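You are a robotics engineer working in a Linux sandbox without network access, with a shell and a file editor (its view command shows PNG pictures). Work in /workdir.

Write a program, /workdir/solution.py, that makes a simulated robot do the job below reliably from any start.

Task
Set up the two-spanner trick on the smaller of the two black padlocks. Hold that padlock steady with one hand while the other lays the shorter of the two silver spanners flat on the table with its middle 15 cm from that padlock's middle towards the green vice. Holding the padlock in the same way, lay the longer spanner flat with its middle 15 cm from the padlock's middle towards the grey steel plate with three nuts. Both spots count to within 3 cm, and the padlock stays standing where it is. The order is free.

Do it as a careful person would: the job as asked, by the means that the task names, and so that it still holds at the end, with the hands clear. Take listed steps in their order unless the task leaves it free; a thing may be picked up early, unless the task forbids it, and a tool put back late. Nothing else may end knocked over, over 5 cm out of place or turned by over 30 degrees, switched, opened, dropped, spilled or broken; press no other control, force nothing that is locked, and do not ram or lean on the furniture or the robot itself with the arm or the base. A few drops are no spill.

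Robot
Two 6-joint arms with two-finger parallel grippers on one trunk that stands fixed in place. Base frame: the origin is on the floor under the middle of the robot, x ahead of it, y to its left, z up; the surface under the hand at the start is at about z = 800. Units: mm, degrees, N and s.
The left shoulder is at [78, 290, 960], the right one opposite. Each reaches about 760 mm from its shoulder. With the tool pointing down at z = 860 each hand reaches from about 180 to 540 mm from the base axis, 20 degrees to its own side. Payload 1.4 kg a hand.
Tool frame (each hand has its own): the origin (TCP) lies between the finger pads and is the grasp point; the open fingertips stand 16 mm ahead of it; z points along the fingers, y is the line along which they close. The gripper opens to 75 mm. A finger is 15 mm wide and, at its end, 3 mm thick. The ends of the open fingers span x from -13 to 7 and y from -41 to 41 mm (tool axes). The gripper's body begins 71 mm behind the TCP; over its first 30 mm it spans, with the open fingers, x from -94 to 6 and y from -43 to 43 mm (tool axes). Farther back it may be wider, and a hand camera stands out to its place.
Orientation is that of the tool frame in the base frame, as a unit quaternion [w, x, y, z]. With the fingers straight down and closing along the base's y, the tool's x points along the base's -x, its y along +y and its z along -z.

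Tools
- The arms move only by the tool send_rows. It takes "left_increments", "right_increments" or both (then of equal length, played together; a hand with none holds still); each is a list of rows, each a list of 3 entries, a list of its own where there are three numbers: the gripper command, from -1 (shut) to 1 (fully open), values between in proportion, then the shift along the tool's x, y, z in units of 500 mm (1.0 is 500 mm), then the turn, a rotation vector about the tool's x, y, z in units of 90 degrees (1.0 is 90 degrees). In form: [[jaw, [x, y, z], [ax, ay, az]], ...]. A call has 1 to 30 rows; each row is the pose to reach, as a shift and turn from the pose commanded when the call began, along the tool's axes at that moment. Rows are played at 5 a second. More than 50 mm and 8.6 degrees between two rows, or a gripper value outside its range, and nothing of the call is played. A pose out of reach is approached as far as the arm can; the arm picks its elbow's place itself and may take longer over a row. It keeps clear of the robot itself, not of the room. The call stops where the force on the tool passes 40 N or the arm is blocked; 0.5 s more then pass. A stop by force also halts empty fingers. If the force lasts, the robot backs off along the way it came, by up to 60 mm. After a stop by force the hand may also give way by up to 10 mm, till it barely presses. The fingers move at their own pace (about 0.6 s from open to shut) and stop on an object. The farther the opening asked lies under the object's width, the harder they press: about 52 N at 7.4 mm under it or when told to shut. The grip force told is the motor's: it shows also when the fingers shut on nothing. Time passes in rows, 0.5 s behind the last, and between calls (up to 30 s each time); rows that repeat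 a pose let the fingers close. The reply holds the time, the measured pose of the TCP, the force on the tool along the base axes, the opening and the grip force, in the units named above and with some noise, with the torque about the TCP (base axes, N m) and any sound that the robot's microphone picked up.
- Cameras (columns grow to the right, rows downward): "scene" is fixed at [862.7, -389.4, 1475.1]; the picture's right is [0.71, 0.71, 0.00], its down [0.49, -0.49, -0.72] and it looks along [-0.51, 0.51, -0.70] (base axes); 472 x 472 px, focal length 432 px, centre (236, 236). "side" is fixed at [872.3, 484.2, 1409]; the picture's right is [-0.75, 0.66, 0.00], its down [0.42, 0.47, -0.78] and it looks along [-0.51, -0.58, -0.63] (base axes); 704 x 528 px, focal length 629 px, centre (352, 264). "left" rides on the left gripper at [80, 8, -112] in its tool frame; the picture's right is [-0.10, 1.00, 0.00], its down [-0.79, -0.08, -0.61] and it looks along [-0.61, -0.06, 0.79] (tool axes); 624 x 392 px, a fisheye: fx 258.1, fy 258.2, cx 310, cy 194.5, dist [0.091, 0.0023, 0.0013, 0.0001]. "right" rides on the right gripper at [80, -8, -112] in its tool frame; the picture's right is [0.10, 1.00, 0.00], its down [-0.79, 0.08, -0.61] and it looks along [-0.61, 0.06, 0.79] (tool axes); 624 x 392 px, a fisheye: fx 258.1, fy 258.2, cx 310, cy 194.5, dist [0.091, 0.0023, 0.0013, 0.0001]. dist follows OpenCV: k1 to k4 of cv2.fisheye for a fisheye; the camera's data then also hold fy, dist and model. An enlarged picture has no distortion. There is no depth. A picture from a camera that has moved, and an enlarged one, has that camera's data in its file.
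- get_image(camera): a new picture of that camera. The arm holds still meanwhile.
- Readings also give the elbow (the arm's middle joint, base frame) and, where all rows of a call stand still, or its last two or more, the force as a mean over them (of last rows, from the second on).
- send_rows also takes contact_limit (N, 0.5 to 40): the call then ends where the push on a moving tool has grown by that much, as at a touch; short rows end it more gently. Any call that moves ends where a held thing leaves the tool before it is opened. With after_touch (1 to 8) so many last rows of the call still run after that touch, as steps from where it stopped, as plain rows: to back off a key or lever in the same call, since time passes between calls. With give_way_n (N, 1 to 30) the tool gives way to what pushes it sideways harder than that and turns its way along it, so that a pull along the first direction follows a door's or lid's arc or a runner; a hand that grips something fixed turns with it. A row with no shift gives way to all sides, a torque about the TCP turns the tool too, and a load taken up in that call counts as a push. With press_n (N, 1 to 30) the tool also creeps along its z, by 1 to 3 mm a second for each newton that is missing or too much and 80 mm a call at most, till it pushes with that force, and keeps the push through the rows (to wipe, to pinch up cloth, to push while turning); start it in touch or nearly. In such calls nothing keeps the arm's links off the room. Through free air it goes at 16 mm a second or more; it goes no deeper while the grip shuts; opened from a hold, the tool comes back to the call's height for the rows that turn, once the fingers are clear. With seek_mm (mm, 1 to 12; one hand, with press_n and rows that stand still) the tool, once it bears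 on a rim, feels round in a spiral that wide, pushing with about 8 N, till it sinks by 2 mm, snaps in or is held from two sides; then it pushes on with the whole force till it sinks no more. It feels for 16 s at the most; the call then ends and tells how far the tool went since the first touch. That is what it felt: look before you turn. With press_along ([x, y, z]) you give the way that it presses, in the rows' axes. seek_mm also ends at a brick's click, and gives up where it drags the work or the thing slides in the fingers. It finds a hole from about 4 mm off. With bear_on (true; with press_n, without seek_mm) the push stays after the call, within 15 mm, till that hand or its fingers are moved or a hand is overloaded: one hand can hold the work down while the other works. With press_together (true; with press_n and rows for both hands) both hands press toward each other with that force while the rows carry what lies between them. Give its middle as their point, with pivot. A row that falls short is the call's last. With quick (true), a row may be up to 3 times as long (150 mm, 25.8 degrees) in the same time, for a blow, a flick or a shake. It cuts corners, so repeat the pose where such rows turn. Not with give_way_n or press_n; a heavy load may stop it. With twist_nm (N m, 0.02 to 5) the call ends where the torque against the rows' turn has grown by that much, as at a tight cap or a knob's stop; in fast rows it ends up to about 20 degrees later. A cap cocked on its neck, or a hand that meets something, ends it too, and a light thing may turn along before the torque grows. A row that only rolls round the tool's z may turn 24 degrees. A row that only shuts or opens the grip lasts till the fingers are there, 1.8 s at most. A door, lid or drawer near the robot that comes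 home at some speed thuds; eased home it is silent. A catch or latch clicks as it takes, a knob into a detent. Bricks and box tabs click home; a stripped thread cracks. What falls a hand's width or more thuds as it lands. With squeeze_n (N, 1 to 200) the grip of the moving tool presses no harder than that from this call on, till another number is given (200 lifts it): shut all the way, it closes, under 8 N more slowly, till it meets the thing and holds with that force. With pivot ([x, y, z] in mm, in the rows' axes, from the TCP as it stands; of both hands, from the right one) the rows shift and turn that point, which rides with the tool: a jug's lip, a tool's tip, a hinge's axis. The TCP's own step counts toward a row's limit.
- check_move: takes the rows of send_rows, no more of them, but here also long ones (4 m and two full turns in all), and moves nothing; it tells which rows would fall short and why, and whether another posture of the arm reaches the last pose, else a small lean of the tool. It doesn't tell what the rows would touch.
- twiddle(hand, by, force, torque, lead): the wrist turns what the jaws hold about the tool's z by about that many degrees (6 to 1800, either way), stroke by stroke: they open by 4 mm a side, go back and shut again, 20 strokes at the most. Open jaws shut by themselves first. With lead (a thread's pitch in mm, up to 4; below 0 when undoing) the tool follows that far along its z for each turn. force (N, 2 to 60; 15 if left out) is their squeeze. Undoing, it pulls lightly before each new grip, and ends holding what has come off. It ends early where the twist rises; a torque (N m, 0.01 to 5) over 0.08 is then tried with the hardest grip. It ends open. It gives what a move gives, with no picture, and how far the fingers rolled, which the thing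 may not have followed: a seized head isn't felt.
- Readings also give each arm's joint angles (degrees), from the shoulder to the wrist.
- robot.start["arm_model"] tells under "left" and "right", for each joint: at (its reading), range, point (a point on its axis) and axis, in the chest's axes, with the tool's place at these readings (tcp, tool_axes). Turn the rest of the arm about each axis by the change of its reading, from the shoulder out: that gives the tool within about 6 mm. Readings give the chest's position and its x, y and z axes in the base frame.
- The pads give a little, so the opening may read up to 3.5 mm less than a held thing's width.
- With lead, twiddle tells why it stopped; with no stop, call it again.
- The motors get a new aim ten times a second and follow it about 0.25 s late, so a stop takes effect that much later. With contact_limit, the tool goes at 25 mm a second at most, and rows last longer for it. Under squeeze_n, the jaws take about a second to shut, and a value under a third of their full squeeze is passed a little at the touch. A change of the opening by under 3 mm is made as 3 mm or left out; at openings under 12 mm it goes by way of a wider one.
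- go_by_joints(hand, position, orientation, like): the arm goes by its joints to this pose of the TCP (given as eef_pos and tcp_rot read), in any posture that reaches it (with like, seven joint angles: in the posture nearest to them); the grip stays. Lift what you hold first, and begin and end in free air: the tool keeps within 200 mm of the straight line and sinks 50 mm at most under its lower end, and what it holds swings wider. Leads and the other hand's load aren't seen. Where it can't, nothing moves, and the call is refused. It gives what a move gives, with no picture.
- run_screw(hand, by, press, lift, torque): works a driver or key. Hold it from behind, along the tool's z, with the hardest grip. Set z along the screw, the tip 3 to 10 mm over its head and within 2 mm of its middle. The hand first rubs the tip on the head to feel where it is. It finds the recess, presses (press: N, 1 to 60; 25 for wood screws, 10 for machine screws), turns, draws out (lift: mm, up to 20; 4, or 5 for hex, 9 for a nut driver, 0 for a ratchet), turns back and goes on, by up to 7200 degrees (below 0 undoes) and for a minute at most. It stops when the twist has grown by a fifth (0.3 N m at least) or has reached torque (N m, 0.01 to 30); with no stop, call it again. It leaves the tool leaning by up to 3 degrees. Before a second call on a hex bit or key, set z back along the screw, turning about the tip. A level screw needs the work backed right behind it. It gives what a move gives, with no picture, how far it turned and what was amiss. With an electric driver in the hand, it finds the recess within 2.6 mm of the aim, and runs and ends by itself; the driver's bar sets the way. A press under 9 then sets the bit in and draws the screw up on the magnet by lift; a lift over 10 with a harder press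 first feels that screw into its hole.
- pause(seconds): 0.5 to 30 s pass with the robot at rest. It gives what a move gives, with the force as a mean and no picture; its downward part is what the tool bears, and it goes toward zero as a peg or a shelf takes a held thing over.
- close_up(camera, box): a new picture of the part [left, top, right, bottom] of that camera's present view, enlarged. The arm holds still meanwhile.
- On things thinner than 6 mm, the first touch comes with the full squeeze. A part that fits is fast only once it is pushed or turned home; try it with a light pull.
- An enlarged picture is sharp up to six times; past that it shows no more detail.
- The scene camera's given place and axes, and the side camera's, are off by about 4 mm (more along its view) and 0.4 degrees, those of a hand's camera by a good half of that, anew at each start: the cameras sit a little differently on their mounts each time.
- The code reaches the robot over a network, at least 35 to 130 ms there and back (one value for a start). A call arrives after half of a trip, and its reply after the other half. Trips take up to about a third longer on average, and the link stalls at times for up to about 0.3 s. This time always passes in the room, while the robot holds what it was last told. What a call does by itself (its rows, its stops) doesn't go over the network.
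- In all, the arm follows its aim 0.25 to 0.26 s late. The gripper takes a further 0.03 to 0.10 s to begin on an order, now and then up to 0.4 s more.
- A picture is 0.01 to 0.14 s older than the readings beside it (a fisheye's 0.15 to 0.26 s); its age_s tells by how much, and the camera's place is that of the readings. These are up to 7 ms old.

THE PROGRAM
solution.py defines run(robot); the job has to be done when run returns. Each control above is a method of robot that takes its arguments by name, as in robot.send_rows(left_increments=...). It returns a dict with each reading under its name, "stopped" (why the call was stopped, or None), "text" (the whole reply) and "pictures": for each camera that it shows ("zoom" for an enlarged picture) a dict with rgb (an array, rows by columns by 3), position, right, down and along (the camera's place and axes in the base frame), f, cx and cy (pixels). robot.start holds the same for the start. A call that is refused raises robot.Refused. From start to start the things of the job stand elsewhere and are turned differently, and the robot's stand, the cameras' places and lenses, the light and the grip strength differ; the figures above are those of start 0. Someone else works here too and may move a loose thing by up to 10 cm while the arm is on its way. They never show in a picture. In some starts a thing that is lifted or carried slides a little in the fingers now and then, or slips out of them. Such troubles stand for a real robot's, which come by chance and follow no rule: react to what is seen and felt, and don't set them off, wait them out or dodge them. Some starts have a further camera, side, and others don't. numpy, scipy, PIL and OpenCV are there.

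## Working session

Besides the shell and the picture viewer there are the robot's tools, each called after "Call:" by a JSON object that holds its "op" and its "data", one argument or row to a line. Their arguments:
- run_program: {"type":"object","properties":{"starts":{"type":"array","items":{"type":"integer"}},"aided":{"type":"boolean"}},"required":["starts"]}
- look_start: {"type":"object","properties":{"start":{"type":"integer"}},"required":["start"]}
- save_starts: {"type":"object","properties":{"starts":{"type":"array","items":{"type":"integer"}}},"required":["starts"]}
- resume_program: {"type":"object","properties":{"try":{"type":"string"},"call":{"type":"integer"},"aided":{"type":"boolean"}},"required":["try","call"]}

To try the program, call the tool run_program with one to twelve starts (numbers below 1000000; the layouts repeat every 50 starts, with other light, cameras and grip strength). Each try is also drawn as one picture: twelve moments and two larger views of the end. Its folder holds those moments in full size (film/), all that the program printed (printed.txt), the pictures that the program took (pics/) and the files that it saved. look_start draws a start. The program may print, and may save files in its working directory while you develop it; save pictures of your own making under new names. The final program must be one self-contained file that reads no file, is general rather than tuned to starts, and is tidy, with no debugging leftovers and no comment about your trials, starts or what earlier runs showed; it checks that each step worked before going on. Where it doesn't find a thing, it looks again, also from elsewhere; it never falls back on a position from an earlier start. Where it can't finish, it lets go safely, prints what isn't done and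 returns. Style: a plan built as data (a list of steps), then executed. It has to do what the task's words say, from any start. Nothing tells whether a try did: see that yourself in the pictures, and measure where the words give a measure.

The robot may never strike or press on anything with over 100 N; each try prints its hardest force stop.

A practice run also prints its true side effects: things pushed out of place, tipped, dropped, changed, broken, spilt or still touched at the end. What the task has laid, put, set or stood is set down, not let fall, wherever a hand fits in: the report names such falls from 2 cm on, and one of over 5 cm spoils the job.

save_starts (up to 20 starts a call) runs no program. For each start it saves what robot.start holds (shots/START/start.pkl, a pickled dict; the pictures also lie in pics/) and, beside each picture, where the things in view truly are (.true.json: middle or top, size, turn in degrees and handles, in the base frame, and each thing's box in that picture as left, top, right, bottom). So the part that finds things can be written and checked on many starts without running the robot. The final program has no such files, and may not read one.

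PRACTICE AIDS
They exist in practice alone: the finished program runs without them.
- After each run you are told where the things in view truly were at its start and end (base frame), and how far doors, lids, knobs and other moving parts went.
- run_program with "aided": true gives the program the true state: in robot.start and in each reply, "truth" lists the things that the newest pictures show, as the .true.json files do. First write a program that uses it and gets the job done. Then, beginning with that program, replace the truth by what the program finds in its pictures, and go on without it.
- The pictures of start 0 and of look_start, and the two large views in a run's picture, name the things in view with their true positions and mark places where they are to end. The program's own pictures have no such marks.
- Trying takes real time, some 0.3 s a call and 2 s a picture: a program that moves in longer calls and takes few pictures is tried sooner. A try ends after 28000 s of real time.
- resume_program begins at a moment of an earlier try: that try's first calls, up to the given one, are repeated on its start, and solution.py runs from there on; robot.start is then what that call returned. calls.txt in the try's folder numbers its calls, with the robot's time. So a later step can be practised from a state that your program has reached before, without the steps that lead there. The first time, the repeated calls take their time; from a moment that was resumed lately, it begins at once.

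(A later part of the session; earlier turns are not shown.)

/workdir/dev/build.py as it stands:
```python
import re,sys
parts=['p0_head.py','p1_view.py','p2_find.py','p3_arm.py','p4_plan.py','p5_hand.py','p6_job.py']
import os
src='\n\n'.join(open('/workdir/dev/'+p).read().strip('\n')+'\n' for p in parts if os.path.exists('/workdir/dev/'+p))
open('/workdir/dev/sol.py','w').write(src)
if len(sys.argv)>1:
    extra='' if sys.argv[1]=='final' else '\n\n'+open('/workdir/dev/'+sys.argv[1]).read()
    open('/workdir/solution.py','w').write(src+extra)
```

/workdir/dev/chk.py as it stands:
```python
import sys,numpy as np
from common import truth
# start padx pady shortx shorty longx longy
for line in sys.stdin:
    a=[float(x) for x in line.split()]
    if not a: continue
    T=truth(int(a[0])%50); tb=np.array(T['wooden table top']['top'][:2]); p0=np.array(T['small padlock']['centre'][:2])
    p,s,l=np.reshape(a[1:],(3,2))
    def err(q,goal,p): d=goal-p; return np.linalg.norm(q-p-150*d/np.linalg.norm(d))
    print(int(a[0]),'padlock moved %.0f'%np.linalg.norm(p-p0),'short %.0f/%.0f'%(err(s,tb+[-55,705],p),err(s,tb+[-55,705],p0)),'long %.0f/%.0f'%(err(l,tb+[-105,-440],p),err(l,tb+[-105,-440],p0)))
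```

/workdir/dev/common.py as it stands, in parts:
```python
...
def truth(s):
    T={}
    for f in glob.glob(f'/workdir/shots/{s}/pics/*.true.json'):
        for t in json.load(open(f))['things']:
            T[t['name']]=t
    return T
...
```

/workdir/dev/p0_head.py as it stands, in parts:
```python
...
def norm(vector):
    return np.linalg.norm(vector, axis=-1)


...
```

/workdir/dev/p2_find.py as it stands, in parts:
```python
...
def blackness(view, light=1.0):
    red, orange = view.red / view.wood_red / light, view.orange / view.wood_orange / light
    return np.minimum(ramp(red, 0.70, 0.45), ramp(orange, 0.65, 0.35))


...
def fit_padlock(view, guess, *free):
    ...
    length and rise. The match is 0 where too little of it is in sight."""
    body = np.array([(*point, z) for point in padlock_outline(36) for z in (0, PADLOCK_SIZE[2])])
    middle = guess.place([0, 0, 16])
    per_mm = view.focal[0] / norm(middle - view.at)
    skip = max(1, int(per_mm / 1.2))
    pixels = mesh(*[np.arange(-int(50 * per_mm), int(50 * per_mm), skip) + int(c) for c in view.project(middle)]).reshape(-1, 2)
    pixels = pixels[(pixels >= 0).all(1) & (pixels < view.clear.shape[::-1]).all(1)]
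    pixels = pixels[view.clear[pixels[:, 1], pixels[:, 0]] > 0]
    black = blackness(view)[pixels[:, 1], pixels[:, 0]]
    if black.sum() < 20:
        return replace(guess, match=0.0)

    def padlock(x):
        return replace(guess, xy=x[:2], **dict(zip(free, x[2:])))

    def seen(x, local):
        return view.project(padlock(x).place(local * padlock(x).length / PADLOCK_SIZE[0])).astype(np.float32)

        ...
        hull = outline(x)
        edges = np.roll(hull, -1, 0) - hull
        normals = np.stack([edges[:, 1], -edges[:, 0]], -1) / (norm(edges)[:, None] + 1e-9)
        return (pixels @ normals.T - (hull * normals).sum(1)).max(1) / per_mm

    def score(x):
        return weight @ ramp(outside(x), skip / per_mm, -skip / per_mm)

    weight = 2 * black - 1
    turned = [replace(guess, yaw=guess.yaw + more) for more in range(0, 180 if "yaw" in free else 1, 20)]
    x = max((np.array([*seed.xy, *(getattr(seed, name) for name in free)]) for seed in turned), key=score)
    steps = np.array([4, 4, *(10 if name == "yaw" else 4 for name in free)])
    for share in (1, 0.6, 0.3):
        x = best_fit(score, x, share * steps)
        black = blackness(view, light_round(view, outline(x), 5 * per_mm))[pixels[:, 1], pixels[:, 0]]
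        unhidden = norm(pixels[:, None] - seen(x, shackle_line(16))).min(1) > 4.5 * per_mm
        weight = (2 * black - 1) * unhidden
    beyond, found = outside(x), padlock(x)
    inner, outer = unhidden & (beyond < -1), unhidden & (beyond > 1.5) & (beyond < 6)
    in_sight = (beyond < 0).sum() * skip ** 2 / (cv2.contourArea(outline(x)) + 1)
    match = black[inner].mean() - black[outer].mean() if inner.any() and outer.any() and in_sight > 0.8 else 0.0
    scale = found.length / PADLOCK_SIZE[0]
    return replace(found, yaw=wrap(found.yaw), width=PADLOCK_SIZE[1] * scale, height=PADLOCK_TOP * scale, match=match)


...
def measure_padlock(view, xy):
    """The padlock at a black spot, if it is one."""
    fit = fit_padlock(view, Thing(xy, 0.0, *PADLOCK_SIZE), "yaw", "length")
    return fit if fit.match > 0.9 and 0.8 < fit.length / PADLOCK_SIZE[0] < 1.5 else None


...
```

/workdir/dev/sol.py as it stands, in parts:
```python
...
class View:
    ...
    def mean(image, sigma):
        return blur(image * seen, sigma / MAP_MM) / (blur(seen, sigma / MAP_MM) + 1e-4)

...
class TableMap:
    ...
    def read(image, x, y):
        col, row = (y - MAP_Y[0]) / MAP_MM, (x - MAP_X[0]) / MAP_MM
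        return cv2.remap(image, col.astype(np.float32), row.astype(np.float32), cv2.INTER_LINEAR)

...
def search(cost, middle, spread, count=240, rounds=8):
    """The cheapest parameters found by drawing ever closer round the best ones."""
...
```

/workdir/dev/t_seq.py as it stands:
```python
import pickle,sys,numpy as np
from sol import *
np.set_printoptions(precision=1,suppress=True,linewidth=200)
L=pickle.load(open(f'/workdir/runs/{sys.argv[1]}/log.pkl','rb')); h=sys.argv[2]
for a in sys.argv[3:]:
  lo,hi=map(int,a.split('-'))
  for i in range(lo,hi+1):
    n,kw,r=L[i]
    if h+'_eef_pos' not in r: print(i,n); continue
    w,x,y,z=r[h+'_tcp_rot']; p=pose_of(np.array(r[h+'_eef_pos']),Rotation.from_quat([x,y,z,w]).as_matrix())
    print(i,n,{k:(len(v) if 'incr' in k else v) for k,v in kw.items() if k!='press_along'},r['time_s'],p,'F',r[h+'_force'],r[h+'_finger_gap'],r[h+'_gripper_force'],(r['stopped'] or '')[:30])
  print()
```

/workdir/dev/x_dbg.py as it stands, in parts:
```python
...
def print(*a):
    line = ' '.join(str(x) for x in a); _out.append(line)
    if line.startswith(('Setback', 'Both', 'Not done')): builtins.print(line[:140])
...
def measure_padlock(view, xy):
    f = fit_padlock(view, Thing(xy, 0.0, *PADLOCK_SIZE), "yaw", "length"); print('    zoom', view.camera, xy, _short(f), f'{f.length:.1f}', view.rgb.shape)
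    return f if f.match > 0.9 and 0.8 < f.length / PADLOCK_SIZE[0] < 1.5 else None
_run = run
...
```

View /workdir/dev/o.jpg

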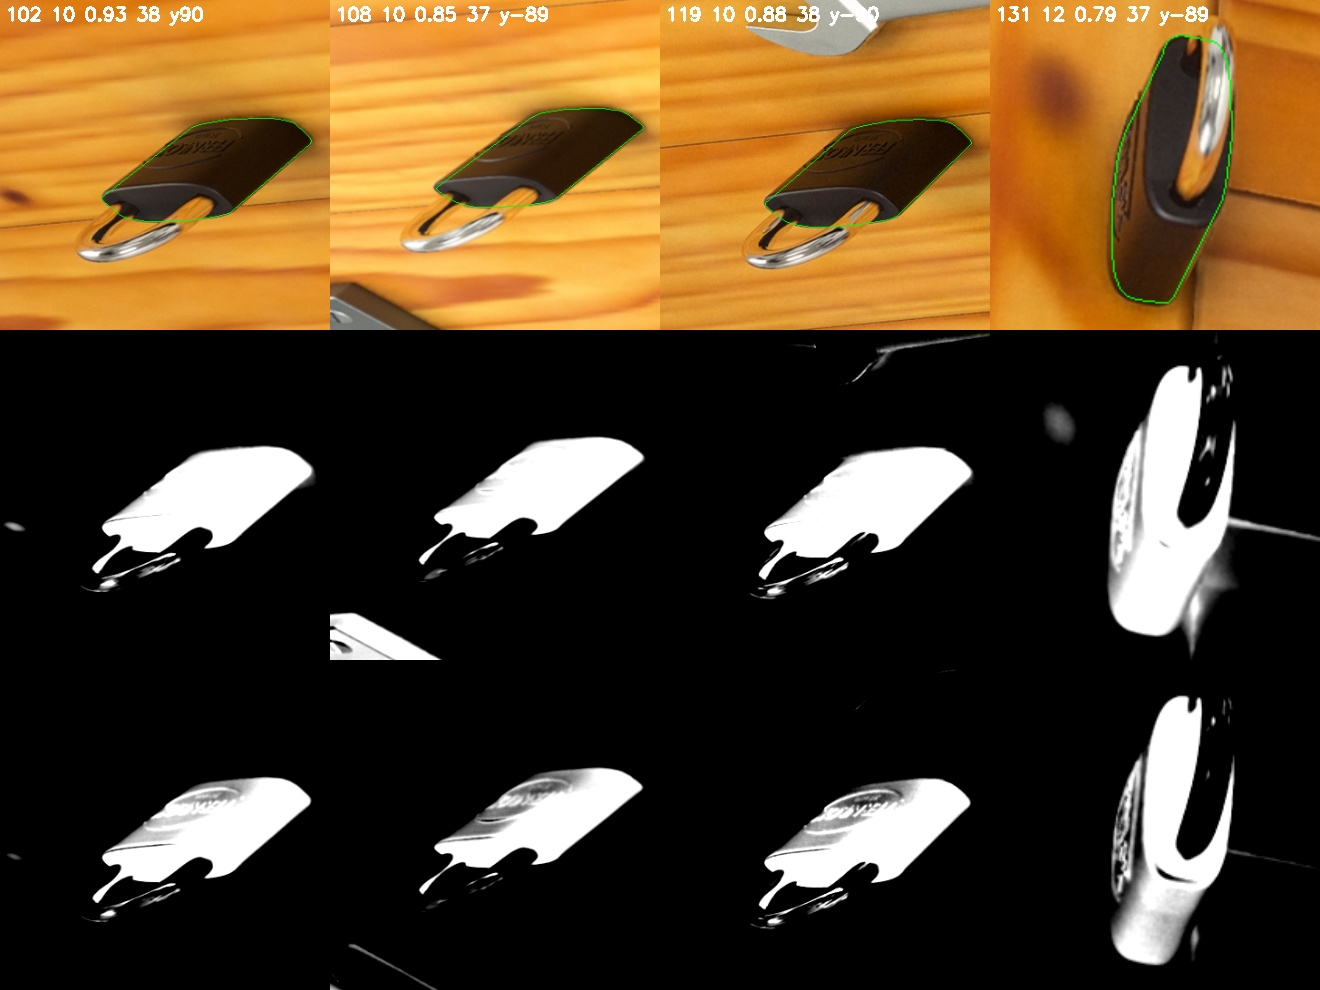

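```bash
cd /workdir/dev && python3 - <<'E'
def sub(f,a,b):
    s=open(f).read(); assert s.count(a)==1,(f,a,s.count(a)); open(f,'w').write(s.replace(a,b))
sub('p2_find.py','''    black = blackness(view)[pixels[:, 1], pixels[:, 0]]
    if black.sum() < 20:''','''    dark = blackness(view)[pixels[:, 1], pixels[:, 0]]
    if dark.sum() < 20:''')
sub('p2_find.py','''    weight = 2 * black - 1
''','''    weight = 2 * dark - 1
''')
sub('p2_find.py','match = black[inner].mean()','match = dark[inner].mean()')
E
python3 build.py x_dbg.py; time OMP_NUM_THREADS=1 OPENBLAS_NUM_THREADS=1 python3 t_black.py | head -4
```

```text
zoom 24 err [ 6.   8.7 10.5] match [0.96, 0.97, 0.99, 1.0]
  lengths [36.6 36.8 37.  37.2 37.3 37.6 37.7 37.7 37.8 37.8 37.9 38.3 43.4 43.5 43.7 44.1 44.4 44.4 44.4 44.4 44.5 44.7 45.  45.2]
false 59 err [24.1 36.4 89.6] match [0.0, 0.0, 0.67, 0.96]
[[102.0, 13.0, 37.4, 24.5, 0.96, 0.0], [96.0, 25.0, 20.79, 66.76, 0.91, 0.0], [116.0, 11.0, 4.29, 16.24, 0.89, 0.0]]
real	2m46.896s
user	2m40.337s
sys	0m6.518s
```

```bash
cd /workdir/dev && sed -i 's|0.8 < fit.length / PADLOCK_SIZE\[0\] < 1.5|0.9 < fit.length / PADLOCK_SIZE[0] < 1.35|' p2_find.py && sed -i 's|0.8 < f.length / PADLOCK_SIZE\[0\] < 1.5|0.9 < f.length / PADLOCK_SIZE[0] < 1.35|' x_dbg.py && python3 build.py x_dbg.py && grep -n "1.35" ../solution.py | wc -l
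```

```text
2
```

Call:
{"op": "run_program", "data": {
  "starts": [105,200,201,203,204,209,210,211,213,214,240,243]
}}

```text
start 105: the program ran to its end; ended at 473 s after 265 calls; force stops 0; side effects: none; picture: runs/015_start105/film.png
truly, at the start (base frame, mm): small padlock middle [577.0, -28.0, 816.0], turned -90.0 degrees; seventeen millimetre spanner middle [533.0, 323.0, 803.0], turned -90.0 degrees; wooden table top top [675.0, -100.0, 800.0], turned -90.0 degrees; nineteen millimetre spanner middle [537.0, -109.0, 804.0], turned -90.0 degrees; small padlock shackle middle [577.0, -27.0, 844.0], slid to 0.1 (shut 0.0, open 8.0); large lock nut middle [570.0, -455.0, 813.0], turned -90.0 degrees; small lock nut middle [570.0, -540.0, 812.0], turned -90.0 degrees; wing nut middle [570.0, -625.0, 818.0], turned -90.0 degrees; blue padlock shackle middle [632.0, 279.0, 809.0], slid to 0.1 (shut 0.0, open 9.0); blue padlock middle [662.0, 292.0, 809.0], turned -65.0 degrees
truly, at the end (base frame, mm): small padlock middle [577.0, -25.0, 816.0], turned -90.0 degrees; seventeen millimetre spanner middle [584.0, 124.0, 803.0], turned 178.0 degrees; wooden table top top [675.0, -100.0, 800.0], turned -90.0 degrees; nineteen millimetre spanner middle [577.0, -181.0, 804.0], turned -117.0 degrees; large lock nut middle [570.0, -455.0, 813.0], turned -90.0 degrees; blue padlock shackle middle [632.0, 279.0, 809.0], slid to 0.1 (shut 0.0, open 9.0); small lock nut middle [570.0, -540.0, 812.0], turned -90.0 degrees; blue padlock middle [662.0, 292.0, 809.0], turned -65.0 degrees; small padlock shackle middle [577.0, -24.0, 844.0], slid to 0.1 (shut 0.0, open 8.0); blue padlock key middle [681.0, 300.0, 809.0], turned -65.0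 degrees
truly, parts that move: small padlock shackle slides from 0 (shut) to 8 (open) mm: 0.1 at the start, 0.1 to 0.1 on the way, 0.1 at the end; blue padlock shackle slides from 0 (shut) to 9 (open) mm: 0.1 at the start, 0.1 to 0.1 on the way, 0.1 at the end; big padlock shackle slides from 0 (shut) to 11 (open) mm: 0.1 at the start, 0.1 to 0.1 on the way, 0.1 at the end; vice jaw slides from 0 (shut) to 80 (open) mm: -0 at the start, -0 to -0 on the way, -0 at the end; green padlock shackle slides from 0 (shut) to 8 (open) mm: 0.1 at the start, 0.1 to 0.1 on the way, 0.1 at the end; hasp turns from 0 (shut) to 175 (open) degrees: 0 at the start, 0 to 0 on the way, 0 at the end
Setback: the short spanner isn't where it was
Setback: the short spanner is out of sight
Both spanners lie on their spots.

start 200: the program ran to its end; ended at 366 s after 199 calls; force stops 0; side effects: none; picture: runs/015_start200/film.png
truly, at the start (base frame, mm): small padlock middle [663.0, 42.0, 816.0], turned -90.0 degrees; seventeen millimetre spanner middle [493.0, 203.0, 803.0], turned -90.0 degrees; wooden table top top [725.0, -50.0, 800.0], turned -90.0 degrees; nineteen millimetre spanner middle [432.0, -157.0, 804.0], turned -90.0 degrees; small padlock shackle middle [663.0, 43.0, 844.0], slid to 0.1 (shut 0.0, open 8.0)
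truly, at the end (base frame, mm): small padlock middle [662.0, 43.0, 816.0], turned -89.0 degrees; seventeen millimetre spanner middle [680.0, 187.0, 803.0], turned -25.0 degrees; wooden table top top [725.0, -50.0, 800.0], turned -90.0 degrees; nineteen millimetre spanner middle [653.0, -107.0, 804.0], turned -153.0 degrees; large lock nut middle [620.0, -405.0, 813.0], turned -90.0 degrees; small lock nut middle [620.0, -490.0, 812.0], turned -90.0 degrees; blue padlock shackle middle [682.0, 329.0, 809.0], slid to 0.1 (shut 0.0, open 9.0)
truly, parts that move: small padlock shackle slides from 0 (shut) to 8 (open) mm: 0.1 at the start, 0.1 to 0.1 on the way, 0.1 at the end; blue padlock shackle slides from 0 (shut) to 9 (open) mm: 0.1 at the start, 0.1 to 0.1 on the way, 0.1 at the end; big padlock shackle slides from 0 (shut) to 11 (open) mm: 0.1 at the start, 0.1 to 0.1 on the way, 0.1 at the end; green padlock shackle slides from 0 (shut) to 8 (open) mm: 0.1 at the start, 0.1 to 0.1 on the way, 0.1 at the end
Setback: the long spanner has moved
Setback: the long spanner is out of sight
Both spanners lie on their spots.

start 201: the program ran to its end; ended at 320 s after 185 calls; force stops 0; side effects: none; picture: runs/015_start201/film.png
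truly, at the start (base frame, mm): small padlock middle [497.0, -29.0, 816.0], turned -90.0 degrees; seventeen millimetre spanner middle [317.0, 68.0, 803.0], turned -90.0 degrees; wooden table top top [675.0, -150.0, 800.0], turned -90.0 degrees; nineteen millimetre spanner middle [374.0, -176.0, 804.0], turned -90.0 degrees; small padlock shackle middle [497.0, -28.0, 844.0], slid to 0.1 (shut 0.0, open 8.0); blue padlock shackle middle [632.0, 229.0, 809.0], slid to 0.1 (shut 0.0, open 9.0); blue padlock middle [662.0, 242.0, 809.0], turned -65.0 degrees; large lock nut middle [570.0, -505.0, 813.0], turned -90.0 degrees; big padlock shackle middle [712.0, -384.0, 852.0], slid to 0.1 (shut 0.0, open 11.0); big padlock middle [713.0, -385.0, 819.0], turned -82.0 degrees
truly, at the end (base frame, mm): small padlock middle [494.0, -25.0, 816.0], turned -90.0 degrees; seventeen millimetre spanner middle [525.0, 121.0, 803.0], turned -90.0 degrees; wooden table top top [675.0, -150.0, 800.0], turned -90.0 degrees; nineteen millimetre spanner middle [515.0, -186.0, 804.0], turned -100.0 degrees; small padlock shackle middle [494.0, -24.0, 844.0], slid to 0.1 (shut 0.0, open 8.0); large lock nut middle [570.0, -505.0, 813.0], turned -90.0 degrees; blue padlock shackle middle [632.0, 229.0, 809.0], slid to 0.1 (shut 0.0, open 9.0); blue padlock middle [662.0, 242.0, 809.0], turned -65.0 degrees
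truly, parts that move: small padlock shackle slides from 0 (shut) to 8 (open) mm: 0.1 at the start, 0.1 to 0.1 on the way, 0.1 at the end; blue padlock shackle slides from 0 (shut) to 9 (open) mm: 0.1 at the start, 0.1 to 0.1 on the way, 0.1 at the end; big padlock shackle slides from 0 (shut) to 11 (open) mm: 0.1 at the start, 0.1 to 0.1 on the way, 0.1 at the end; vice jaw slides from 0 (shut) to 80 (open) mm: -0 at the start, -0 to -0 on the way, -0 at the end
Setback: the spanner slipped out of the right hand
Both spanners lie on their spots.

start 203: the program ran to its end; ended at 273 s after 148 calls; force stops 0; side effects: none; picture: runs/015_start203/film.png
truly, at the start (base frame, mm): small padlock middle [457.0, -45.0, 816.0], turned -90.0 degrees; seventeen millimetre spanner middle [313.0, 112.0, 803.0], turned -90.0 degrees; wooden table top top [625.0, -50.0, 800.0], turned -90.0 degrees; nineteen millimetre spanner middle [292.0, -224.0, 804.0], turned -90.0 degrees; small padlock shackle middle [457.0, -44.0, 844.0], slid to 0.1 (shut 0.0, open 8.0); large lock nut middle [520.0, -405.0, 813.0], turned -90.0 degrees; big padlock shackle middle [663.0, -284.0, 852.0], slid to 0.1 (shut 0.0, open 11.0); big padlock middle [663.0, -285.0, 819.0], turned -82.0 degrees; small lock nut middle [520.0, -490.0, 812.0], turned -90.0 degrees; blue padlock shackle middle [582.0, 329.0, 809.0], slid to 0.1 (shut 0.0, open 9.0)
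truly, at the end (base frame, mm): small padlock middle [457.0, -46.0, 816.0], turned -90.0 degrees; seventeen millimetre spanner middle [479.0, 102.0, 803.0], turned -84.0 degrees; wooden table top top [625.0, -50.0, 800.0], turned -90.0 degrees; nineteen millimetre spanner middle [482.0, -193.0, 804.0], turned -38.0 degrees; large lock nut middle [520.0, -405.0, 813.0], turned -90.0 degrees; small padlock shackle middle [457.0, -46.0, 844.0], slid to 0.1 (shut 0.0, open 8.0); small lock nut middle [520.0, -490.0, 812.0], turned -90.0 degrees; blue padlock shackle middle [582.0, 329.0, 809.0], slid to 0.1 (shut 0.0, open 9.0); blue padlock middle [612.0, 342.0, 809.0], turned -65.0 degrees; big padlock shackle middle [663.0, -284.0, 852.0], slid to 0.1 (shut 0.0, open 11.0); wing nut middle [520.0, -575.0, 818.0], turned -90.0 degrees; blue padlock key middle [631.0, 350.0, 809.0], turned -65.0 degrees; big padlock middle [663.0, -285.0, 819.0], turned -82.0 degrees
truly, parts that move: small padlock shackle slides from 0 (shut) to 8 (open) mm: 0.1 at the start, 0.1 to 0.1 on the way, 0.1 at the end; big padlock shackle slides from 0 (shut) to 11 (open) mm: 0.1 at the start, 0.1 to 0.1 on the way, 0.1 at the end; blue padlock shackle slides from 0 (shut) to 9 (open) mm: 0.1 at the start, 0.1 to 0.1 on the way, 0.1 at the end
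Both spanners lie on their spots.

start 204: the program ran to its end; ended at 251 s after 142 calls; force stops 0; side effects: none; picture: runs/015_start204/film.png
truly, at the start (base frame, mm): small padlock middle [428.0, -55.0, 816.0], turned -90.0 degrees; seventeen millimetre spanner middle [281.0, 298.0, 803.0], turned -90.0 degrees; wooden table top top [675.0, -100.0, 800.0], turned -90.0 degrees; nineteen millimetre spanner middle [335.0, -137.0, 804.0], turned -90.0 degrees; small padlock shackle middle [428.0, -54.0, 844.0], slid to 0.1 (shut 0.0, open 8.0); large lock nut middle [570.0, -455.0, 813.0], turned -90.0 degrees
truly, at the end (base frame, mm): small padlock middle [427.0, -55.0, 816.0], turned -90.0 degrees; seventeen millimetre spanner middle [467.0, 86.0, 803.0], turned -89.0 degrees; wooden table top top [675.0, -100.0, 800.0], turned -90.0 degrees; nineteen millimetre spanner middle [471.0, -200.0, 804.0], turned -96.0 degrees; small padlock shackle middle [427.0, -55.0, 844.0], slid to 0.1 (shut 0.0, open 8.0); large lock nut middle [570.0, -455.0, 813.0], turned -90.0 degrees; blue padlock shackle middle [632.0, 279.0, 809.0], slid to 0.1 (shut 0.0, open 9.0); small lock nut middle [570.0, -540.0, 812.0], turned -90.0 degrees; blue padlock middle [662.0, 292.0, 809.0], turned -65.0 degrees
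truly, parts that move: small padlock shackle slides from 0 (shut) to 8 (open) mm: 0.1 at the start, 0.1 to 0.1 on the way, 0.1 at the end; blue padlock shackle slides from 0 (shut) to 9 (open) mm: 0.1 at the start, 0.1 to 0.1 on the way, 0.1 at the end; big padlock shackle slides from 0 (shut) to 11 (open) mm: 0.1 at the start, 0.1 to 0.1 on the way, 0.1 at the end
Setback: the short spanner isn't where it was
Both spanners lie on their spots.

start 209: the program ran to its end; ended at 339 s after 189 calls; force stops 0; side effects: none; picture: runs/015_start209/film.png
truly, at the start (base frame, mm): small padlock middle [445.0, 37.0, 816.0], turned -90.0 degrees; seventeen millimetre spanner middle [309.0, 319.0, 803.0], turned -90.0 degrees; wooden table top top [625.0, -50.0, 800.0], turned -90.0 degrees; nineteen millimetre spanner middle [291.0, -72.0, 804.0], turned -90.0 degrees; small padlock shackle middle [445.0, 38.0, 844.0], slid to 0.1 (shut 0.0, open 8.0); blue padlock shackle middle [582.0, 329.0, 809.0], slid to 0.1 (shut 0.0, open 9.0); blue padlock middle [612.0, 342.0, 809.0], turned -65.0 degrees; blue padlock key middle [631.0, 350.0, 809.0], turned -65.0 degrees
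truly, at the end (base frame, mm): small padlock middle [445.0, 36.0, 816.0], turned -90.0 degrees; seventeen millimetre spanner middle [467.0, 183.0, 803.0], turned -144.0 degrees; wooden table top top [625.0, -50.0, 800.0], turned -90.0 degrees; nineteen millimetre spanner middle [464.0, -119.0, 804.0], turned -103.0 degrees; large lock nut middle [520.0, -405.0, 813.0], turned -90.0 degrees; blue padlock shackle middle [582.0, 329.0, 809.0], slid to 0.1 (shut 0.0, open 9.0); small padlock shackle middle [445.0, 37.0, 844.0], slid to 0.1 (shut 0.0, open 8.0); small lock nut middle [520.0, -490.0, 812.0], turned -90.0 degrees; blue padlock middle [612.0, 342.0, 809.0], turned -65.0 degrees; blue padlock key middle [631.0, 350.0, 809.0], turned -65.0 degrees; big padlock shackle middle [663.0, -284.0, 852.0], slid to 0.1 (shut 0.0, open 11.0); wing nut middle [520.0, -575.0, 818.0], turned -90.0 degrees; big padlock middle [663.0, -285.0, 819.0], turned -82.0 degrees
truly, parts that move: small padlock shackle slides from 0 (shut) to 8 (open) mm: 0.1 at the start, 0.1 to 0.1 on the way, 0.1 at the end; blue padlock shackle slides from 0 (shut) to 9 (open) mm: 0.1 at the start, 0.1 to 0.1 on the way, 0.1 at the end; big padlock shackle slides from 0 (shut) to 11 (open) mm: 0.1 at the start, 0.1 to 0.1 on the way, 0.1 at the end
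Setback: the short spanner isn't where it was
Setback: the spanner slipped out of the right hand
Both spanners lie on their spots.

start 210: the program ran to its end; ended at 288 s after 160 calls; force stops 0; side effects: none; picture: runs/015_start210/film.png
truly, at the start (base frame, mm): small padlock middle [467.0, 38.0, 816.0], turned -90.0 degrees; seventeen millimetre spanner middle [372.0, 132.0, 803.0], turned -90.0 degrees; wooden table top top [625.0, -50.0, 800.0], turned -90.0 degrees; nineteen millimetre spanner middle [333.0, -124.0, 804.0], turned -90.0 degrees; small padlock shackle middle [467.0, 39.0, 844.0], slid to 0.1 (shut 0.0, open 8.0); blue padlock shackle middle [582.0, 329.0, 809.0], slid to 0.1 (shut 0.0, open 9.0); large lock nut middle [520.0, -405.0, 813.0], turned -90.0 degrees; blue padlock middle [612.0, 342.0, 809.0], turned -65.0 degrees; big padlock shackle middle [663.0, -284.0, 852.0], slid to 0.1 (shut 0.0, open 11.0); big padlock middle [663.0, -285.0, 819.0], turned -82.0 degrees
truly, at the end (base frame, mm): small padlock middle [467.0, 38.0, 816.0], turned -90.0 degrees; seventeen millimetre spanner middle [490.0, 184.0, 803.0], turned -140.0 degrees; wooden table top top [625.0, -50.0, 800.0], turned -90.0 degrees; nineteen millimetre spanner middle [483.0, -115.0, 804.0], turned -106.0 degrees; large lock nut middle [520.0, -405.0, 813.0], turned -90.0 degrees; blue padlock shackle middle [582.0, 329.0, 809.0], slid to 0.1 (shut 0.0, open 9.0); small padlock shackle middle [467.0, 39.0, 844.0], slid to 0.1 (shut 0.0, open 8.0); small lock nut middle [520.0, -490.0, 812.0], turned -90.0 degrees; blue padlock middle [612.0, 342.0, 809.0], turned -65.0 degrees; big padlock shackle middle [663.0, -284.0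, 852.0], slid to 0.1 (shut 0.0, open 11.0); wing nut middle [520.0, -575.0, 818.0], turned -90.0 degrees; big padlock middle [663.0, -285.0, 819.0], turned -82.0 degrees
truly, parts that move: small padlock shackle slides from 0 (shut) to 8 (open) mm: 0.1 at the start, 0.1 to 0.1 on the way, 0.1 at the end; blue padlock shackle slides from 0 (shut) to 9 (open) mm: 0.1 at the start, 0.1 to 0.1 on the way, 0.1 at the end; big padlock shackle slides from 0 (shut) to 11 (open) mm: 0.1 at the start, 0.1 to 0.1 on the way, 0.1 at the end
Setback: the short spanner isn't where it was
Both spanners lie on their spots.

start 211: the program ran to its end; ended at 318 s after 177 calls; force stops 0; side effects: none; picture: runs/015_start211/film.png
truly, at the start (base frame, mm): small padlock middle [593.0, 4.0, 816.0], turned -90.0 degrees; seventeen millimetre spanner middle [433.0, 129.0, 803.0], turned -90.0 degrees; wooden table top top [675.0, -100.0, 800.0], turned -90.0 degrees; nineteen millimetre spanner middle [406.0, -187.0, 804.0], turned -90.0 degrees; small padlock shackle middle [593.0, 5.0, 844.0], slid to 0.1 (shut 0.0, open 8.0); blue padlock shackle middle [632.0, 279.0, 809.0], slid to 0.1 (shut 0.0, open 9.0); blue padlock middle [662.0, 292.0, 809.0], turned -65.0 degrees
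truly, at the end (base frame, mm): small padlock middle [593.0, 4.0, 816.0], turned -90.0 degrees; seventeen millimetre spanner middle [602.0, 153.0, 803.0], turned -62.0 degrees; wooden table top top [675.0, -100.0, 800.0], turned -90.0 degrees; nineteen millimetre spanner middle [587.0, -147.0, 804.0], turned -120.0 degrees; large lock nut middle [570.0, -455.0, 813.0], turned -90.0 degrees; blue padlock shackle middle [632.0, 279.0, 809.0], slid to 0.1 (shut 0.0, open 9.0); small lock nut middle [570.0, -540.0, 812.0], turned -90.0 degrees; blue padlock middle [662.0, 292.0, 809.0], turned -65.0 degrees; blue padlock key middle [681.0, 300.0, 809.0], turned -65.0 degrees
truly, parts that move: small padlock shackle slides from 0 (shut) to 8 (open) mm: 0.1 at the start, 0.1 to 0.1 on the way, 0.1 at the end; blue padlock shackle slides from 0 (shut) to 9 (open) mm: 0.1 at the start, 0.1 to 0.1 on the way, 0.1 at the end; big padlock shackle slides from 0 (shut) to 11 (open) mm: 0.1 at the start, 0.1 to 0.1 on the way, 0.1 at the end; green padlock shackle slides from 0 (shut) to 8 (open) mm: 0.1 at the start, 0.1 to 0.1 on the way, 0.1 at the end; hasp turns from 0 (shut) to 175 (open) degrees: 0 at the start, 0 to 0 on the way, 0 at the end
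Setback: the hand didn't get to the padlock
Both spanners lie on their spots.

start 213: the program ran to its end; ended at 253 s after 144 calls; force stops 0; side effects: none; picture: runs/015_start213/film.png
truly, at the start (base frame, mm): small padlock middle [609.0, -69.0, 816.0], turned -90.0 degrees; seventeen millimetre spanner middle [414.0, 132.0, 803.0], turned -90.0 degrees; wooden table top top [725.0, -100.0, 800.0], turned -90.0 degrees; nineteen millimetre spanner middle [426.0, -314.0, 804.0], turned -90.0 degrees; small padlock shackle middle [609.0, -68.0, 844.0], slid to 0.1 (shut 0.0, open 8.0)
truly, at the end (base frame, mm): small padlock middle [608.0, -70.0, 816.0], turned -90.0 degrees; seventeen millimetre spanner middle [628.0, 75.0, 803.0], turned -29.0 degrees; wooden table top top [725.0, -100.0, 800.0], turned -90.0 degrees; nineteen millimetre spanner middle [609.0, -220.0, 804.0], turned -135.0 degrees; large lock nut middle [620.0, -455.0, 813.0], turned -90.0 degrees; small padlock shackle middle [608.0, -69.0, 844.0], slid to 0.1 (shut 0.0, open 8.0); blue padlock shackle middle [682.0, 279.0, 809.0], slid to 0.1 (shut 0.0, open 9.0)
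truly, parts that move: small padlock shackle slides from 0 (shut) to 8 (open) mm: 0.1 at the start, 0.1 to 0.1 on the way, 0.1 at the end; blue padlock shackle slides from 0 (shut) to 9 (open) mm: 0.1 at the start, 0.1 to 0.1 on the way, 0.1 at the end; big padlock shackle slides from 0 (shut) to 11 (open) mm: 0.1 at the start, 0.1 to 0.1 on the way, 0.1 at the end
Setback: the short spanner has moved
Both spanners lie on their spots.

start 214: the program ran to its end; ended at 296 s after 154 calls; force stops 0; side effects: none; picture: runs/015_start214/film.png
truly, at the start (base frame, mm): small padlock middle [573.0, -10.0, 816.0], turned -90.0 degrees; seventeen millimetre spanner middle [424.0, 78.0, 803.0], turned -90.0 degrees; wooden table top top [625.0, -100.0, 800.0], turned -90.0 degrees; nineteen millimetre spanner middle [443.0, -152.0, 804.0], turned -90.0 degrees; small padlock shackle middle [573.0, -9.0, 844.0], slid to 0.1 (shut 0.0, open 8.0); blue padlock shackle middle [582.0, 279.0, 809.0], slid to 0.1 (shut 0.0, open 9.0); blue padlock middle [612.0, 292.0, 809.0], turned -65.0 degrees
truly, at the end (base frame, mm): small padlock middle [571.0, -7.0, 816.0], turned -90.0 degrees; seventeen millimetre spanner middle [572.0, 141.0, 803.0], turned -76.0 degrees; wooden table top top [625.0, -100.0, 800.0], turned -90.0 degrees; nineteen millimetre spanner middle [557.0, -161.0, 804.0], turned -111.0 degrees; large lock nut middle [520.0, -455.0, 813.0], turned -90.0 degrees; blue padlock shackle middle [582.0, 279.0, 809.0], slid to 0.1 (shut 0.0, open 9.0); blue padlock middle [612.0, 292.0, 809.0], turned -65.0 degrees; small lock nut middle [520.0, -540.0, 812.0], turned -90.0 degrees; big padlock shackle middle [663.0,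 -334.0, 852.0], slid to 0.1 (shut 0.0, open 11.0); big padlock middle [663.0, -335.0, 819.0], turned -82.0 degrees; small padlock shackle middle [571.0, -6.0, 844.0], slid to 0.1 (shut 0.0, open 8.0); wing nut middle [520.0, -625.0, 818.0], turned -90.0 degrees
truly, parts that move: small padlock shackle slides from 0 (shut) to 8 (open) mm: 0.1 at the start, 0.1 to 0.1 on the way, 0.1 at the end; blue padlock shackle slides from 0 (shut) to 9 (open) mm: 0.1 at the start, 0.1 to 0.1 on the way, 0.1 at the end; big padlock shackle slides from 0 (shut) to 11 (open) mm: 0.1 at the start, 0.1 to 0.1 on the way, 0.1 at the end; green padlock shackle slides from 0 (shut) to 8 (open) mm: 0.1 at the start, 0.1 to 0.1 on the way, 0.1 at the end; hasp turns from 0 (shut) to 175 (open) degrees: 0 at the start, 0 to 0 on the way, 0 at the end
Both spanners lie on their spots.

start 240: the program ran to its end; ended at 246 s after 146 calls; force stops 0; side effects: none; picture: runs/015_start240/film.png
truly, at the start (base frame, mm): small padlock middle [472.0, 60.0, 816.0], turned -90.0 degrees; seventeen millimetre spanner middle [288.0, 68.0, 803.0], turned -90.0 degrees; wooden table top top [675.0, -100.0, 800.0], turned -90.0 degrees; nineteen millimetre spanner middle [320.0, -137.0, 804.0], turned -90.0 degrees; small padlock shackle middle [472.0, 61.0, 844.0], slid to 0.1 (shut 0.0, open 8.0); blue padlock shackle middle [632.0, 279.0, 809.0], slid to 0.1 (shut 0.0, open 9.0); blue padlock middle [662.0, 292.0, 809.0], turned -65.0 degrees
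truly, at the end (base frame, mm): small padlock middle [470.0, 61.0, 816.0], turned -91.0 degrees; seventeen millimetre spanner middle [509.0, 203.0, 803.0], turned -98.0 degrees; wooden table top top [675.0, -100.0, 800.0], turned -90.0 degrees; nineteen millimetre spanner middle [496.0, -89.0, 804.0], turned -98.0 degrees; small padlock shackle middle [470.0, 61.0, 844.0], slid to 0.1 (shut 0.0, open 8.0); large lock nut middle [570.0, -455.0, 813.0], turned -90.0 degrees; blue padlock shackle middle [632.0, 279.0, 809.0], slid to 0.1 (shut 0.0, open 9.0); small lock nut middle [570.0, -540.0, 812.0], turned -90.0 degrees; blue padlock middle [662.0, 292.0, 809.0], turned -65.0 degrees
truly, parts that move: small padlock shackle slides from 0 (shut) to 8 (open) mm: 0.1 at the start, 0.1 to 0.1 on the way, 0.1 at the end; blue padlock shackle slides from 0 (shut) to 9 (open) mm: 0.1 at the start, 0.1 to 0.1 on the way, 0.1 at the end; big padlock shackle slides from 0 (shut) to 11 (open) mm: 0.1 at the start, 0.1 to 0.1 on the way, 0.1 at the end; vice jaw slides from 0 (shut) to 80 (open) mm: -0 at the start, -0 to -0 on the way, -0 at the end; green padlock shackle slides from 0 (shut) to 8 (open) mm: 0.1 at the start, 0.1 to 0.1 on the way, 0.1 at the end
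Both spanners lie on their spots.

start 243: the program ran to its end; ended at 211 s after 122 calls; force stops 0; side effects: none; picture: runs/015_start243/film.png
truly, at the start (base frame, mm): small padlock middle [498.0, -113.0, 816.0], turned -90.0 degrees; seventeen millimetre spanner middle [357.0, 72.0, 803.0], turned -90.0 degrees; wooden table top top [725.0, -100.0, 800.0], turned -90.0 degrees; nineteen millimetre spanner middle [457.0, -187.0, 804.0], turned -90.0 degrees; small padlock shackle middle [498.0, -112.0, 844.0], slid to 0.1 (shut 0.0, open 8.0); large lock nut middle [620.0, -455.0, 813.0], turned -90.0 degrees
truly, at the end (base frame, mm): small padlock middle [498.0, -113.0, 816.0], turned -90.0 degrees; seventeen millimetre spanner middle [531.0, 33.0, 803.0], turned -67.0 degrees; wooden table top top [725.0, -100.0, 800.0], turned -90.0 degrees; nineteen millimetre spanner middle [540.0, -258.0, 804.0], turned -146.0 degrees; small padlock shackle middle [498.0, -113.0, 844.0], slid to 0.1 (shut 0.0, open 8.0); large lock nut middle [620.0, -455.0, 813.0], turned -90.0 degrees; blue padlock shackle middle [682.0, 279.0, 809.0], slid to 0.1 (shut 0.0, open 9.0)
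truly, parts that move: small padlock shackle slides from 0 (shut) to 8 (open) mm: 0.1 at the start, 0.1 to 0.1 on the way, 0.1 at the end; blue padlock shackle slides from 0 (shut) to 9 (open) mm: 0.1 at the start, 0.1 to 0.1 on the way, 0.1 at the end; big padlock shackle slides from 0 (shut) to 11 (open) mm: 0.1 at the start, 0.1 to 0.1 on the way, 0.1 at the end
Both spanners lie on their spots.
```

```bash
cd /workdir/dev && python3 chk.py <<'E'
105 577 -25 584 124 577 -181
200 662 43 680 187 653 -107
201 494 -25 525 121 515 -186
203 457 -46 479 102 482 -193
204 427 -55 467 86 471 -200
209 445 36 467 183 464 -119
210 467 38 490 184 483 -115
211 593 4 602 153 587 -147
213 608 -70 628 75 609 -220
214 571 -7 572 141 557 -161
240 470 61 509 203 496 -89
243 498 -113 531 33 540 -258
E
cd ..; for s in 105 200 211; do echo == $s; grep -v "zoom\|NOTE" runs/015_start$s/dbg.txt | grep -B7 -A4 "^Setback" | cut -c1-260; done
```

```text
105 padlock moved 3 short 3/4 long 6/4
200 padlock moved 1 short 17/16 long 3/2
201 padlock moved 5 short 1/4 long 12/8
203 padlock moved 1 short 2/2 long 4/4
204 padlock moved 1 short 4/4 long 2/1
209 padlock moved 1 short 8/8 long 7/8
210 padlock moved 0 short 3/3 long 4/4
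211 padlock moved 0 short 2/2 long 1/1
213 padlock moved 1 short 8/8 long 3/4
214 padlock moved 4 short 2/1 long 5/2
240 padlock moved 2 short 3/3 long 2/1
243 padlock moved 0 short 2/2 long 1/1
== 105
[79s #54] hold right [582.1 -23.9 834.3   2.7  33.5  -0.2] gap 37.5 12.0
      settle left [ 0.4 -0.4  0.4 -0.2 -0.1 -0.2]
[87s #58]    look left True [-0.9 -0.2 -0.3] [8.3 7.2 1.1] at [526.2 336.  885.5 -91.   26.4   1.2]
[87s #58]     sight short spanner 1.2 (542,332 y89 180x36 m0.96) spot [592.9 126.2]
[87s #58]   approach left [[541.8, 338.0, 817.7, -91.0, 25.4, 0.9], [589.4, 130.9, 817.7, -56.5, 25.4, 0.9]]
      settle left [-0.9  0.8 -1.8  0.2 -0.1 -0.2]
[93s #62]    look left True [-1.1 -0.1  0.1] [7.9 8.8 0.4] at [533.1 339.7 840.3 -90.5  25.4   0.6]
Setback: the short spanner isn't where it was
      settle left [ 0.2 -0.2  2.4  0.1 -0.3  0.1]
[98s #64] release left [512.4 337.7 912.7 -90.4  25.1   0.7] gap 36.0 0.1
[99s #66]    look left True [-1.1 -0.1 -0.1] [8.1 8.  0.5] at [512.6 336.9 912.8 -90.7  25.2   0.6]
      settle left [-0.8 -0.3  1.9  0.1  0.6  0.2]
[107s #71]    look left True [-1.1  0.1 -0.3] [3.4 4.7 2.1] at [ 284.5  296.4 1013.5   -0.1    5.4    0.1]
Setback: the short spanner is out of sight
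[107s #72] release left [ 284.5  296.4 1013.5   -0.1    5.4    0.1] gap 75.0 0.0
[107s #72] release left [ 284.5  296.4 1013.5   -0.1    5.4    0.1] gap 75.0 0.0
      settle right [-0.3 -0.5 -0.2  0.2 -0.3 -0.2]
[116s #75] release right [562.8 -34.5 904.    2.8  33.1  -0.3] gap 60.5 0.0
== 200
      settle right [-1.1  0.5 -0.7  0.2  0.   0. ]
[187s #106]    look right True [-1.3 -2.  -0.5] [-3.7 -7.4 -0.4] at [ 408.9 -184.6  884.3   88.8   36.7   -0.4]
[187s #106]     sight long spanner 2.3 (431,-163 y89 205x41 m0.89) spot [ 648.8 -119.5]
[187s #106]   approach right [[430.2, -175.7, 817.2, 88.8, 36.8, -0.5], [637.0, -125.0, 817.2, 25.9, 36.8, -0.5]]
      settle right [-1.2  0.  -1.4 -0.3 -0.   0.3]
[193s #110]    look right True [-1.3 -2.  -0.8] [-3.2 -9.5 -0.5] at [ 422.4 -180.2  840.7   88.2   36.8   -0.2]
[193s #110]     sight long spanner 84.0 (439,-80 y88 205x41 m0.94) spot [ 648.8 -119.5]
Setback: the long spanner has moved
      settle right [-3.3  1.2 -8.1 -0.1 -0.2  1.4]
[196s #111] release right [ 399.2 -185.6  902.6   88.1   36.7    1.1] gap 35.9 0.1
[198s #113]    look right True [-1.3 -1.9 -0.5] [-4.1 -7.4 -1.1] at [ 398.4 -183.5  902.    88.4   36.6    1.2]
      settle right [-0.9 -0.2  0.7  0.   0.1  0.1]
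[207s #118]    look right True [-1.1 -1.9 -0.6] [-3.7 -5.6  0.9] at [ 289.5 -298.4 1012.7   -0.     5.1    0.3]
Setback: the long spanner is out of sight
[207s #119] release right [ 289.5 -298.4 1012.7   -0.     5.1    0.3] gap 75.0 0.1
[207s #119] release right [ 289.5 -298.4 1012.7   -0.     5.1    0.3] gap 75.0 0.1
      settle left [ 3.7 -0.6  2.8 -0.1  0.9 -0.5]
[216s #121] release left [630.6  43.6 904.1  -1.6  49.4  -0.4] gap 60.6 0.1
== 211
      settle left [-0.9 -0.5 -1.2 -0.3  0.  -0.2]
[169s #93]    look left False [ 3.7 -1.6 -3.4] [-2.1 -1.   2.4] at [581.8   7.  858.4  -2.5  39.8  -0.2]
[169s #93]     sight padlock 3.2 (594,3 y90 36x14 m1.00) [-1.3 -3.9  1.3]
      settle left [-2.1 -0.6 -1.   0.  -0.5 -0. ]
[173s #96]    look left False [ 3.7 -1.6 -3.4] [-1.3 -3.9  1.3] at [588.4   2.3 828.8  -2.3  39.2  -0. ]
[173s #96]     sight padlock 0.5 (594,3 y90 36x14 m1.00) [-0.9 -4.2  1.4]
      settle left [ 1.6 -1.   6.4 -0.2  0.5 -0.1]
Setback: the hand didn't get to the padlock
      settle left [ 0.8 -0.   3.8 -0.2  0.5 -0.3]
[186s #105] release left [574.2  12.1 910.   -2.8  40.6  -0.4] gap 75.0 0.0
[186s #105] release left [574.2  12.1 910.   -2.8  40.6  -0.4] gap 75.0 0.0
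      settle left [-1.2  0.1  1.  -0.   0.1 -0.2]
```

```bash
cd /workdir/dev && python3 t_seq.py 015_start211 left 94-104; grep -h "settle" ../runs/01[45]*/dbg.txt | python3 -c "
import sys,re,numpy as np
E=np.array([[float(x) for x in re.findall(r'-?\d+\.\d*',l)][:3] for l in sys.stdin if 'settle' in l])
n=np.linalg.norm(E,axis=1); print(len(n),np.percentile(n,[50,90,99,100]))"; grep -h -B1 "\] hold" ../runs/01[45]*/dbg.txt | grep settle | cut -c1-45 | awk '{$1="";$2="";print}' | tr '\n' ';'
```

```text
94 send_rows {'left_increments': 6} 171.7 [589.6   6.1 827.5   1.1  37.7  -3.8] F [-6.5, 3.4, 0.3] 75.0 0.0 
95 pause {'seconds': 0.5} 172.8 [589.7   6.2 827.5   1.1  37.7  -3.8] F [-6.7, 2.8, 0.5] 75.0 0.0 
96 get_image
97 send_rows {'left_increments': 2} 175.1 [593.2   6.2 828.1   1.3  38.1  -3.9] F [-8.5, 4.2, 0.4] 75.0 0.1 
98 send_rows {'left_increments': 2} 176.1 [593.1   6.4 826.6   1.2  38.2  -3.9] F [2.8, -2.5, 1.0] 75.0 0.1 
99 send_rows {'left_increments': 2} 177.1 [590.    8.4 820.2   1.2  37.4  -3.6] F [5.3, -2.6, 0.1] 75.0 0.0 
100 send_rows {'left_increments': 3} 178.3 [589.1   8.5 825.8   1.2  38.   -3.6] F [6.3, -4.8, -0.9] 75.0 0.0 
101 send_rows {'left_increments': 2} 179.3 [592.6   6.3 834.4   1.2  38.5  -3.9] F [1.6, -0.3, -0.7] 75.0 0.0 
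102 send_rows {'left_increments': 2} 180.3 [591.7   6.6 831.4   1.2  38.5  -3.8] F [-4.3, 1.7, -0.4] 75.0 0.1 
103 send_rows {'left_increments': 2} 181.3 [592.9   5.9 834.8   1.   38.7  -3.9] F [-5.7, 4.6, -0.2] 75.0 0.1 
104 send_rows {'left_increments': 12} 184.3 [573.6  18.6 884.7   1.   37.1  -2.8] F [-0.5, -0.1, -2.3] 75.0 0.0 

932 [1.58271839 3.39042698 7.74522416 9.68710483]
  [ 0.2 0.2 -0.3 0.1 -0.2;  [-0.2 0.1 -0.8 -0.2 -0.1;  [-0.4 -0. -0.1 0. -0.2;  [-0.3 0.3 -0.3 -0.1 0.;  [-0.6 -0.2 -0.1 -0.2 -0.;  [-0.5 0.3 -0.2 0.2 -0.1 -;  [ 0.2 -0.7 -0.4 0. -0.2;  [-0.9 -0.6 -0.2 0.2 -0.4;  [ 0.4 -0.1 -1. 0.2 -0.1;  [ 0.1 0.1 -0.3 -0.2 -0.1;  [ 0.2 -0.8 0.5 0.1 -0.2;  [ 0.3 0.1 -0.2 -0.2 -0.;  [ 1. -0.4 4. 0. 0.2;  [-0.2 -0. 0.6 0. -0.;  [ 0.1 -0.1 -0.7 -0. -0.1;  [-0.2 0.1 -1. 0.2 -0.1;  [ 0.7 0.9 2.3 -0. 0.4;  [-0. -0.8 0.5 -0.1 0. -;  [1.2 0.2 5.2 0. 0.4 0.2];  [ 0.1 0.6 -0.7 -0.2 -0.1;  [ 0.5 0.6 0.4 -0. 0.;  [-0. -0.5 1. -0. 0.2 -;  [ 0.1 0.6 4.1 -0.3 -0.;  [-0.4 0.3 -0.6 0.1 -0.1;  [ 0.2 0.4 -0.3 0.1 -0.1;  [ 0.8 0.3 0.4 -0.1 0.3;  [ 1. -0.3 -0. -0. 0.3 -;  [-0.1 0.1 1.6 -0.1 0.2 -;  [ 0.9 0.4 -0.6 0. 0.2;  [-1.8 1.1 -2.3 -0. -0.4;  [ 0.1 -0.3 -0.2 -0.1 0.;  [-0.5 -0.1 0.3 0.1 -0.1 -;  [-1.6 -1. -1.9 -0.1 -0.5;  [ 0.5 -0.7 -0.5 -0.2 0.2 -;  [-0.2 -0.7 -0.4 -0.1 -0.3;  [-0.3 -0.2 -1.4 0.2 -0.;  [ 0.3 -0.9 -0.3 -0.3 0.2;  [-0.1 -0.3 -0.2 -0. -0. -;  [ 0.7 -0.8 0.5 0.1 -0.3;  [-0.6 0.5 -1. 0.1 -0.3 -;  [-1.3 -0.9 -1.9 0.1 -0.5;  [-0.3 0. -1. 0.1 -0.2 -;  [ 0.4 0.3 -0.8 -0.1 0.1;  [ 0.1 0.7 0.8 0.1 0. -;  [ 0.1 -0.4 -1.3 -0.1 -0.1;  [ 0.2 0.1 0.4 -0.2 0. -;  [ 0.2 -0. 0.2 0. -0.2;  [0.6 0.2 0.7 0.1 0.3 0.3];
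```

```bash
cd /workdir/dev && cat > t_v2.py <<'E'
from common import *
import re,sys
for f in sorted(glob.glob(f'/workdir/runs/{sys.argv[1]}*/dbg.txt')):
    s=int(f.split('start')[1].split('/')[0]); T=truth(s%50); tb=np.array(T['wooden table top']['top'][:2]); p0=np.array(T['small padlock']['centre'][:2])
    ls=[l for l in open(f) if ' survey ' in l]
    o=[]
    for l in (ls[0],ls[-1]):
        g=lambda k: np.array([float(x) for x in re.search(k+r"': '\((-?\d+),(-?\d+) .*? m([-\d.]+)",l).groups()])
        v=g("'vice"); u=lambda d:150*d/np.linalg.norm(d)
        p=np.array([float(x) for x in re.search(r"'padlock': '\((-?\d+),(-?\d+)",ls[0]).groups()])
        o.append(f'{(v[:2]-tb-[-55,705]).round()} m{v[2]:.2f} spot err {(u(v[:2]-p)-u(tb+[-55,705]-p0))[0]:+.0f}')
    print(s,o[0],'' if o[0]==o[1] else o[1])
E
python3 t_v2.py 01[45]
```

```text
102 [-8. 49.] m1.00 spot err -3 
105 [ 1. 43.] m1.00 spot err -2 
106 [-9. 52.] m0.82 spot err -2 [-9. 50.] m0.84 spot err -1
107 [13. 80.] m0.88 spot err +0 [13. 79.] m0.98 spot err +0
108 [-9. 26.] m1.00 spot err -3 
112 [ 9. 39.] m1.00 spot err +0 
116 [-8. 16.] m1.00 spot err -7 
117 [-13.  46.] m0.95 spot err -1 
119 [-9. 61.] m1.00 spot err -3 
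121 [10. 93.] m0.69 spot err +2 [-13.  36.] m1.00 spot err -3
131 [ 2. 44.] m1.00 spot err +1 
134 [21. 84.] m0.89 spot err +4 
105 [ 2. 44.] m1.00 spot err -2 
200 [38. 98.] m0.74 spot err +8 [31. 82.] m0.83 spot err +7
201 [-6. 14.] m0.99 spot err -3 [-5. 14.] m1.00 spot err -3
203 [ 1. 31.] m1.00 spot err -3 
204 [-2. 62.] m0.74 spot err -4 [13. 73.] m0.79 spot err -2
209 [-14.  30.] m1.00 spot err -3 
210 [-10.  36.] m1.00 spot err -3 
211 [-9. 37.] m1.00 spot err -3 
213 [-2. 66.] m0.90 spot err -1 
214 [ 0. 28.] m1.00 spot err -0 
240 [-5. 42.] m1.00 spot err -4 
243 [ 8. 74.] m0.81 spot err -2 [ 8. 76.] m0.88 spot err -2
```

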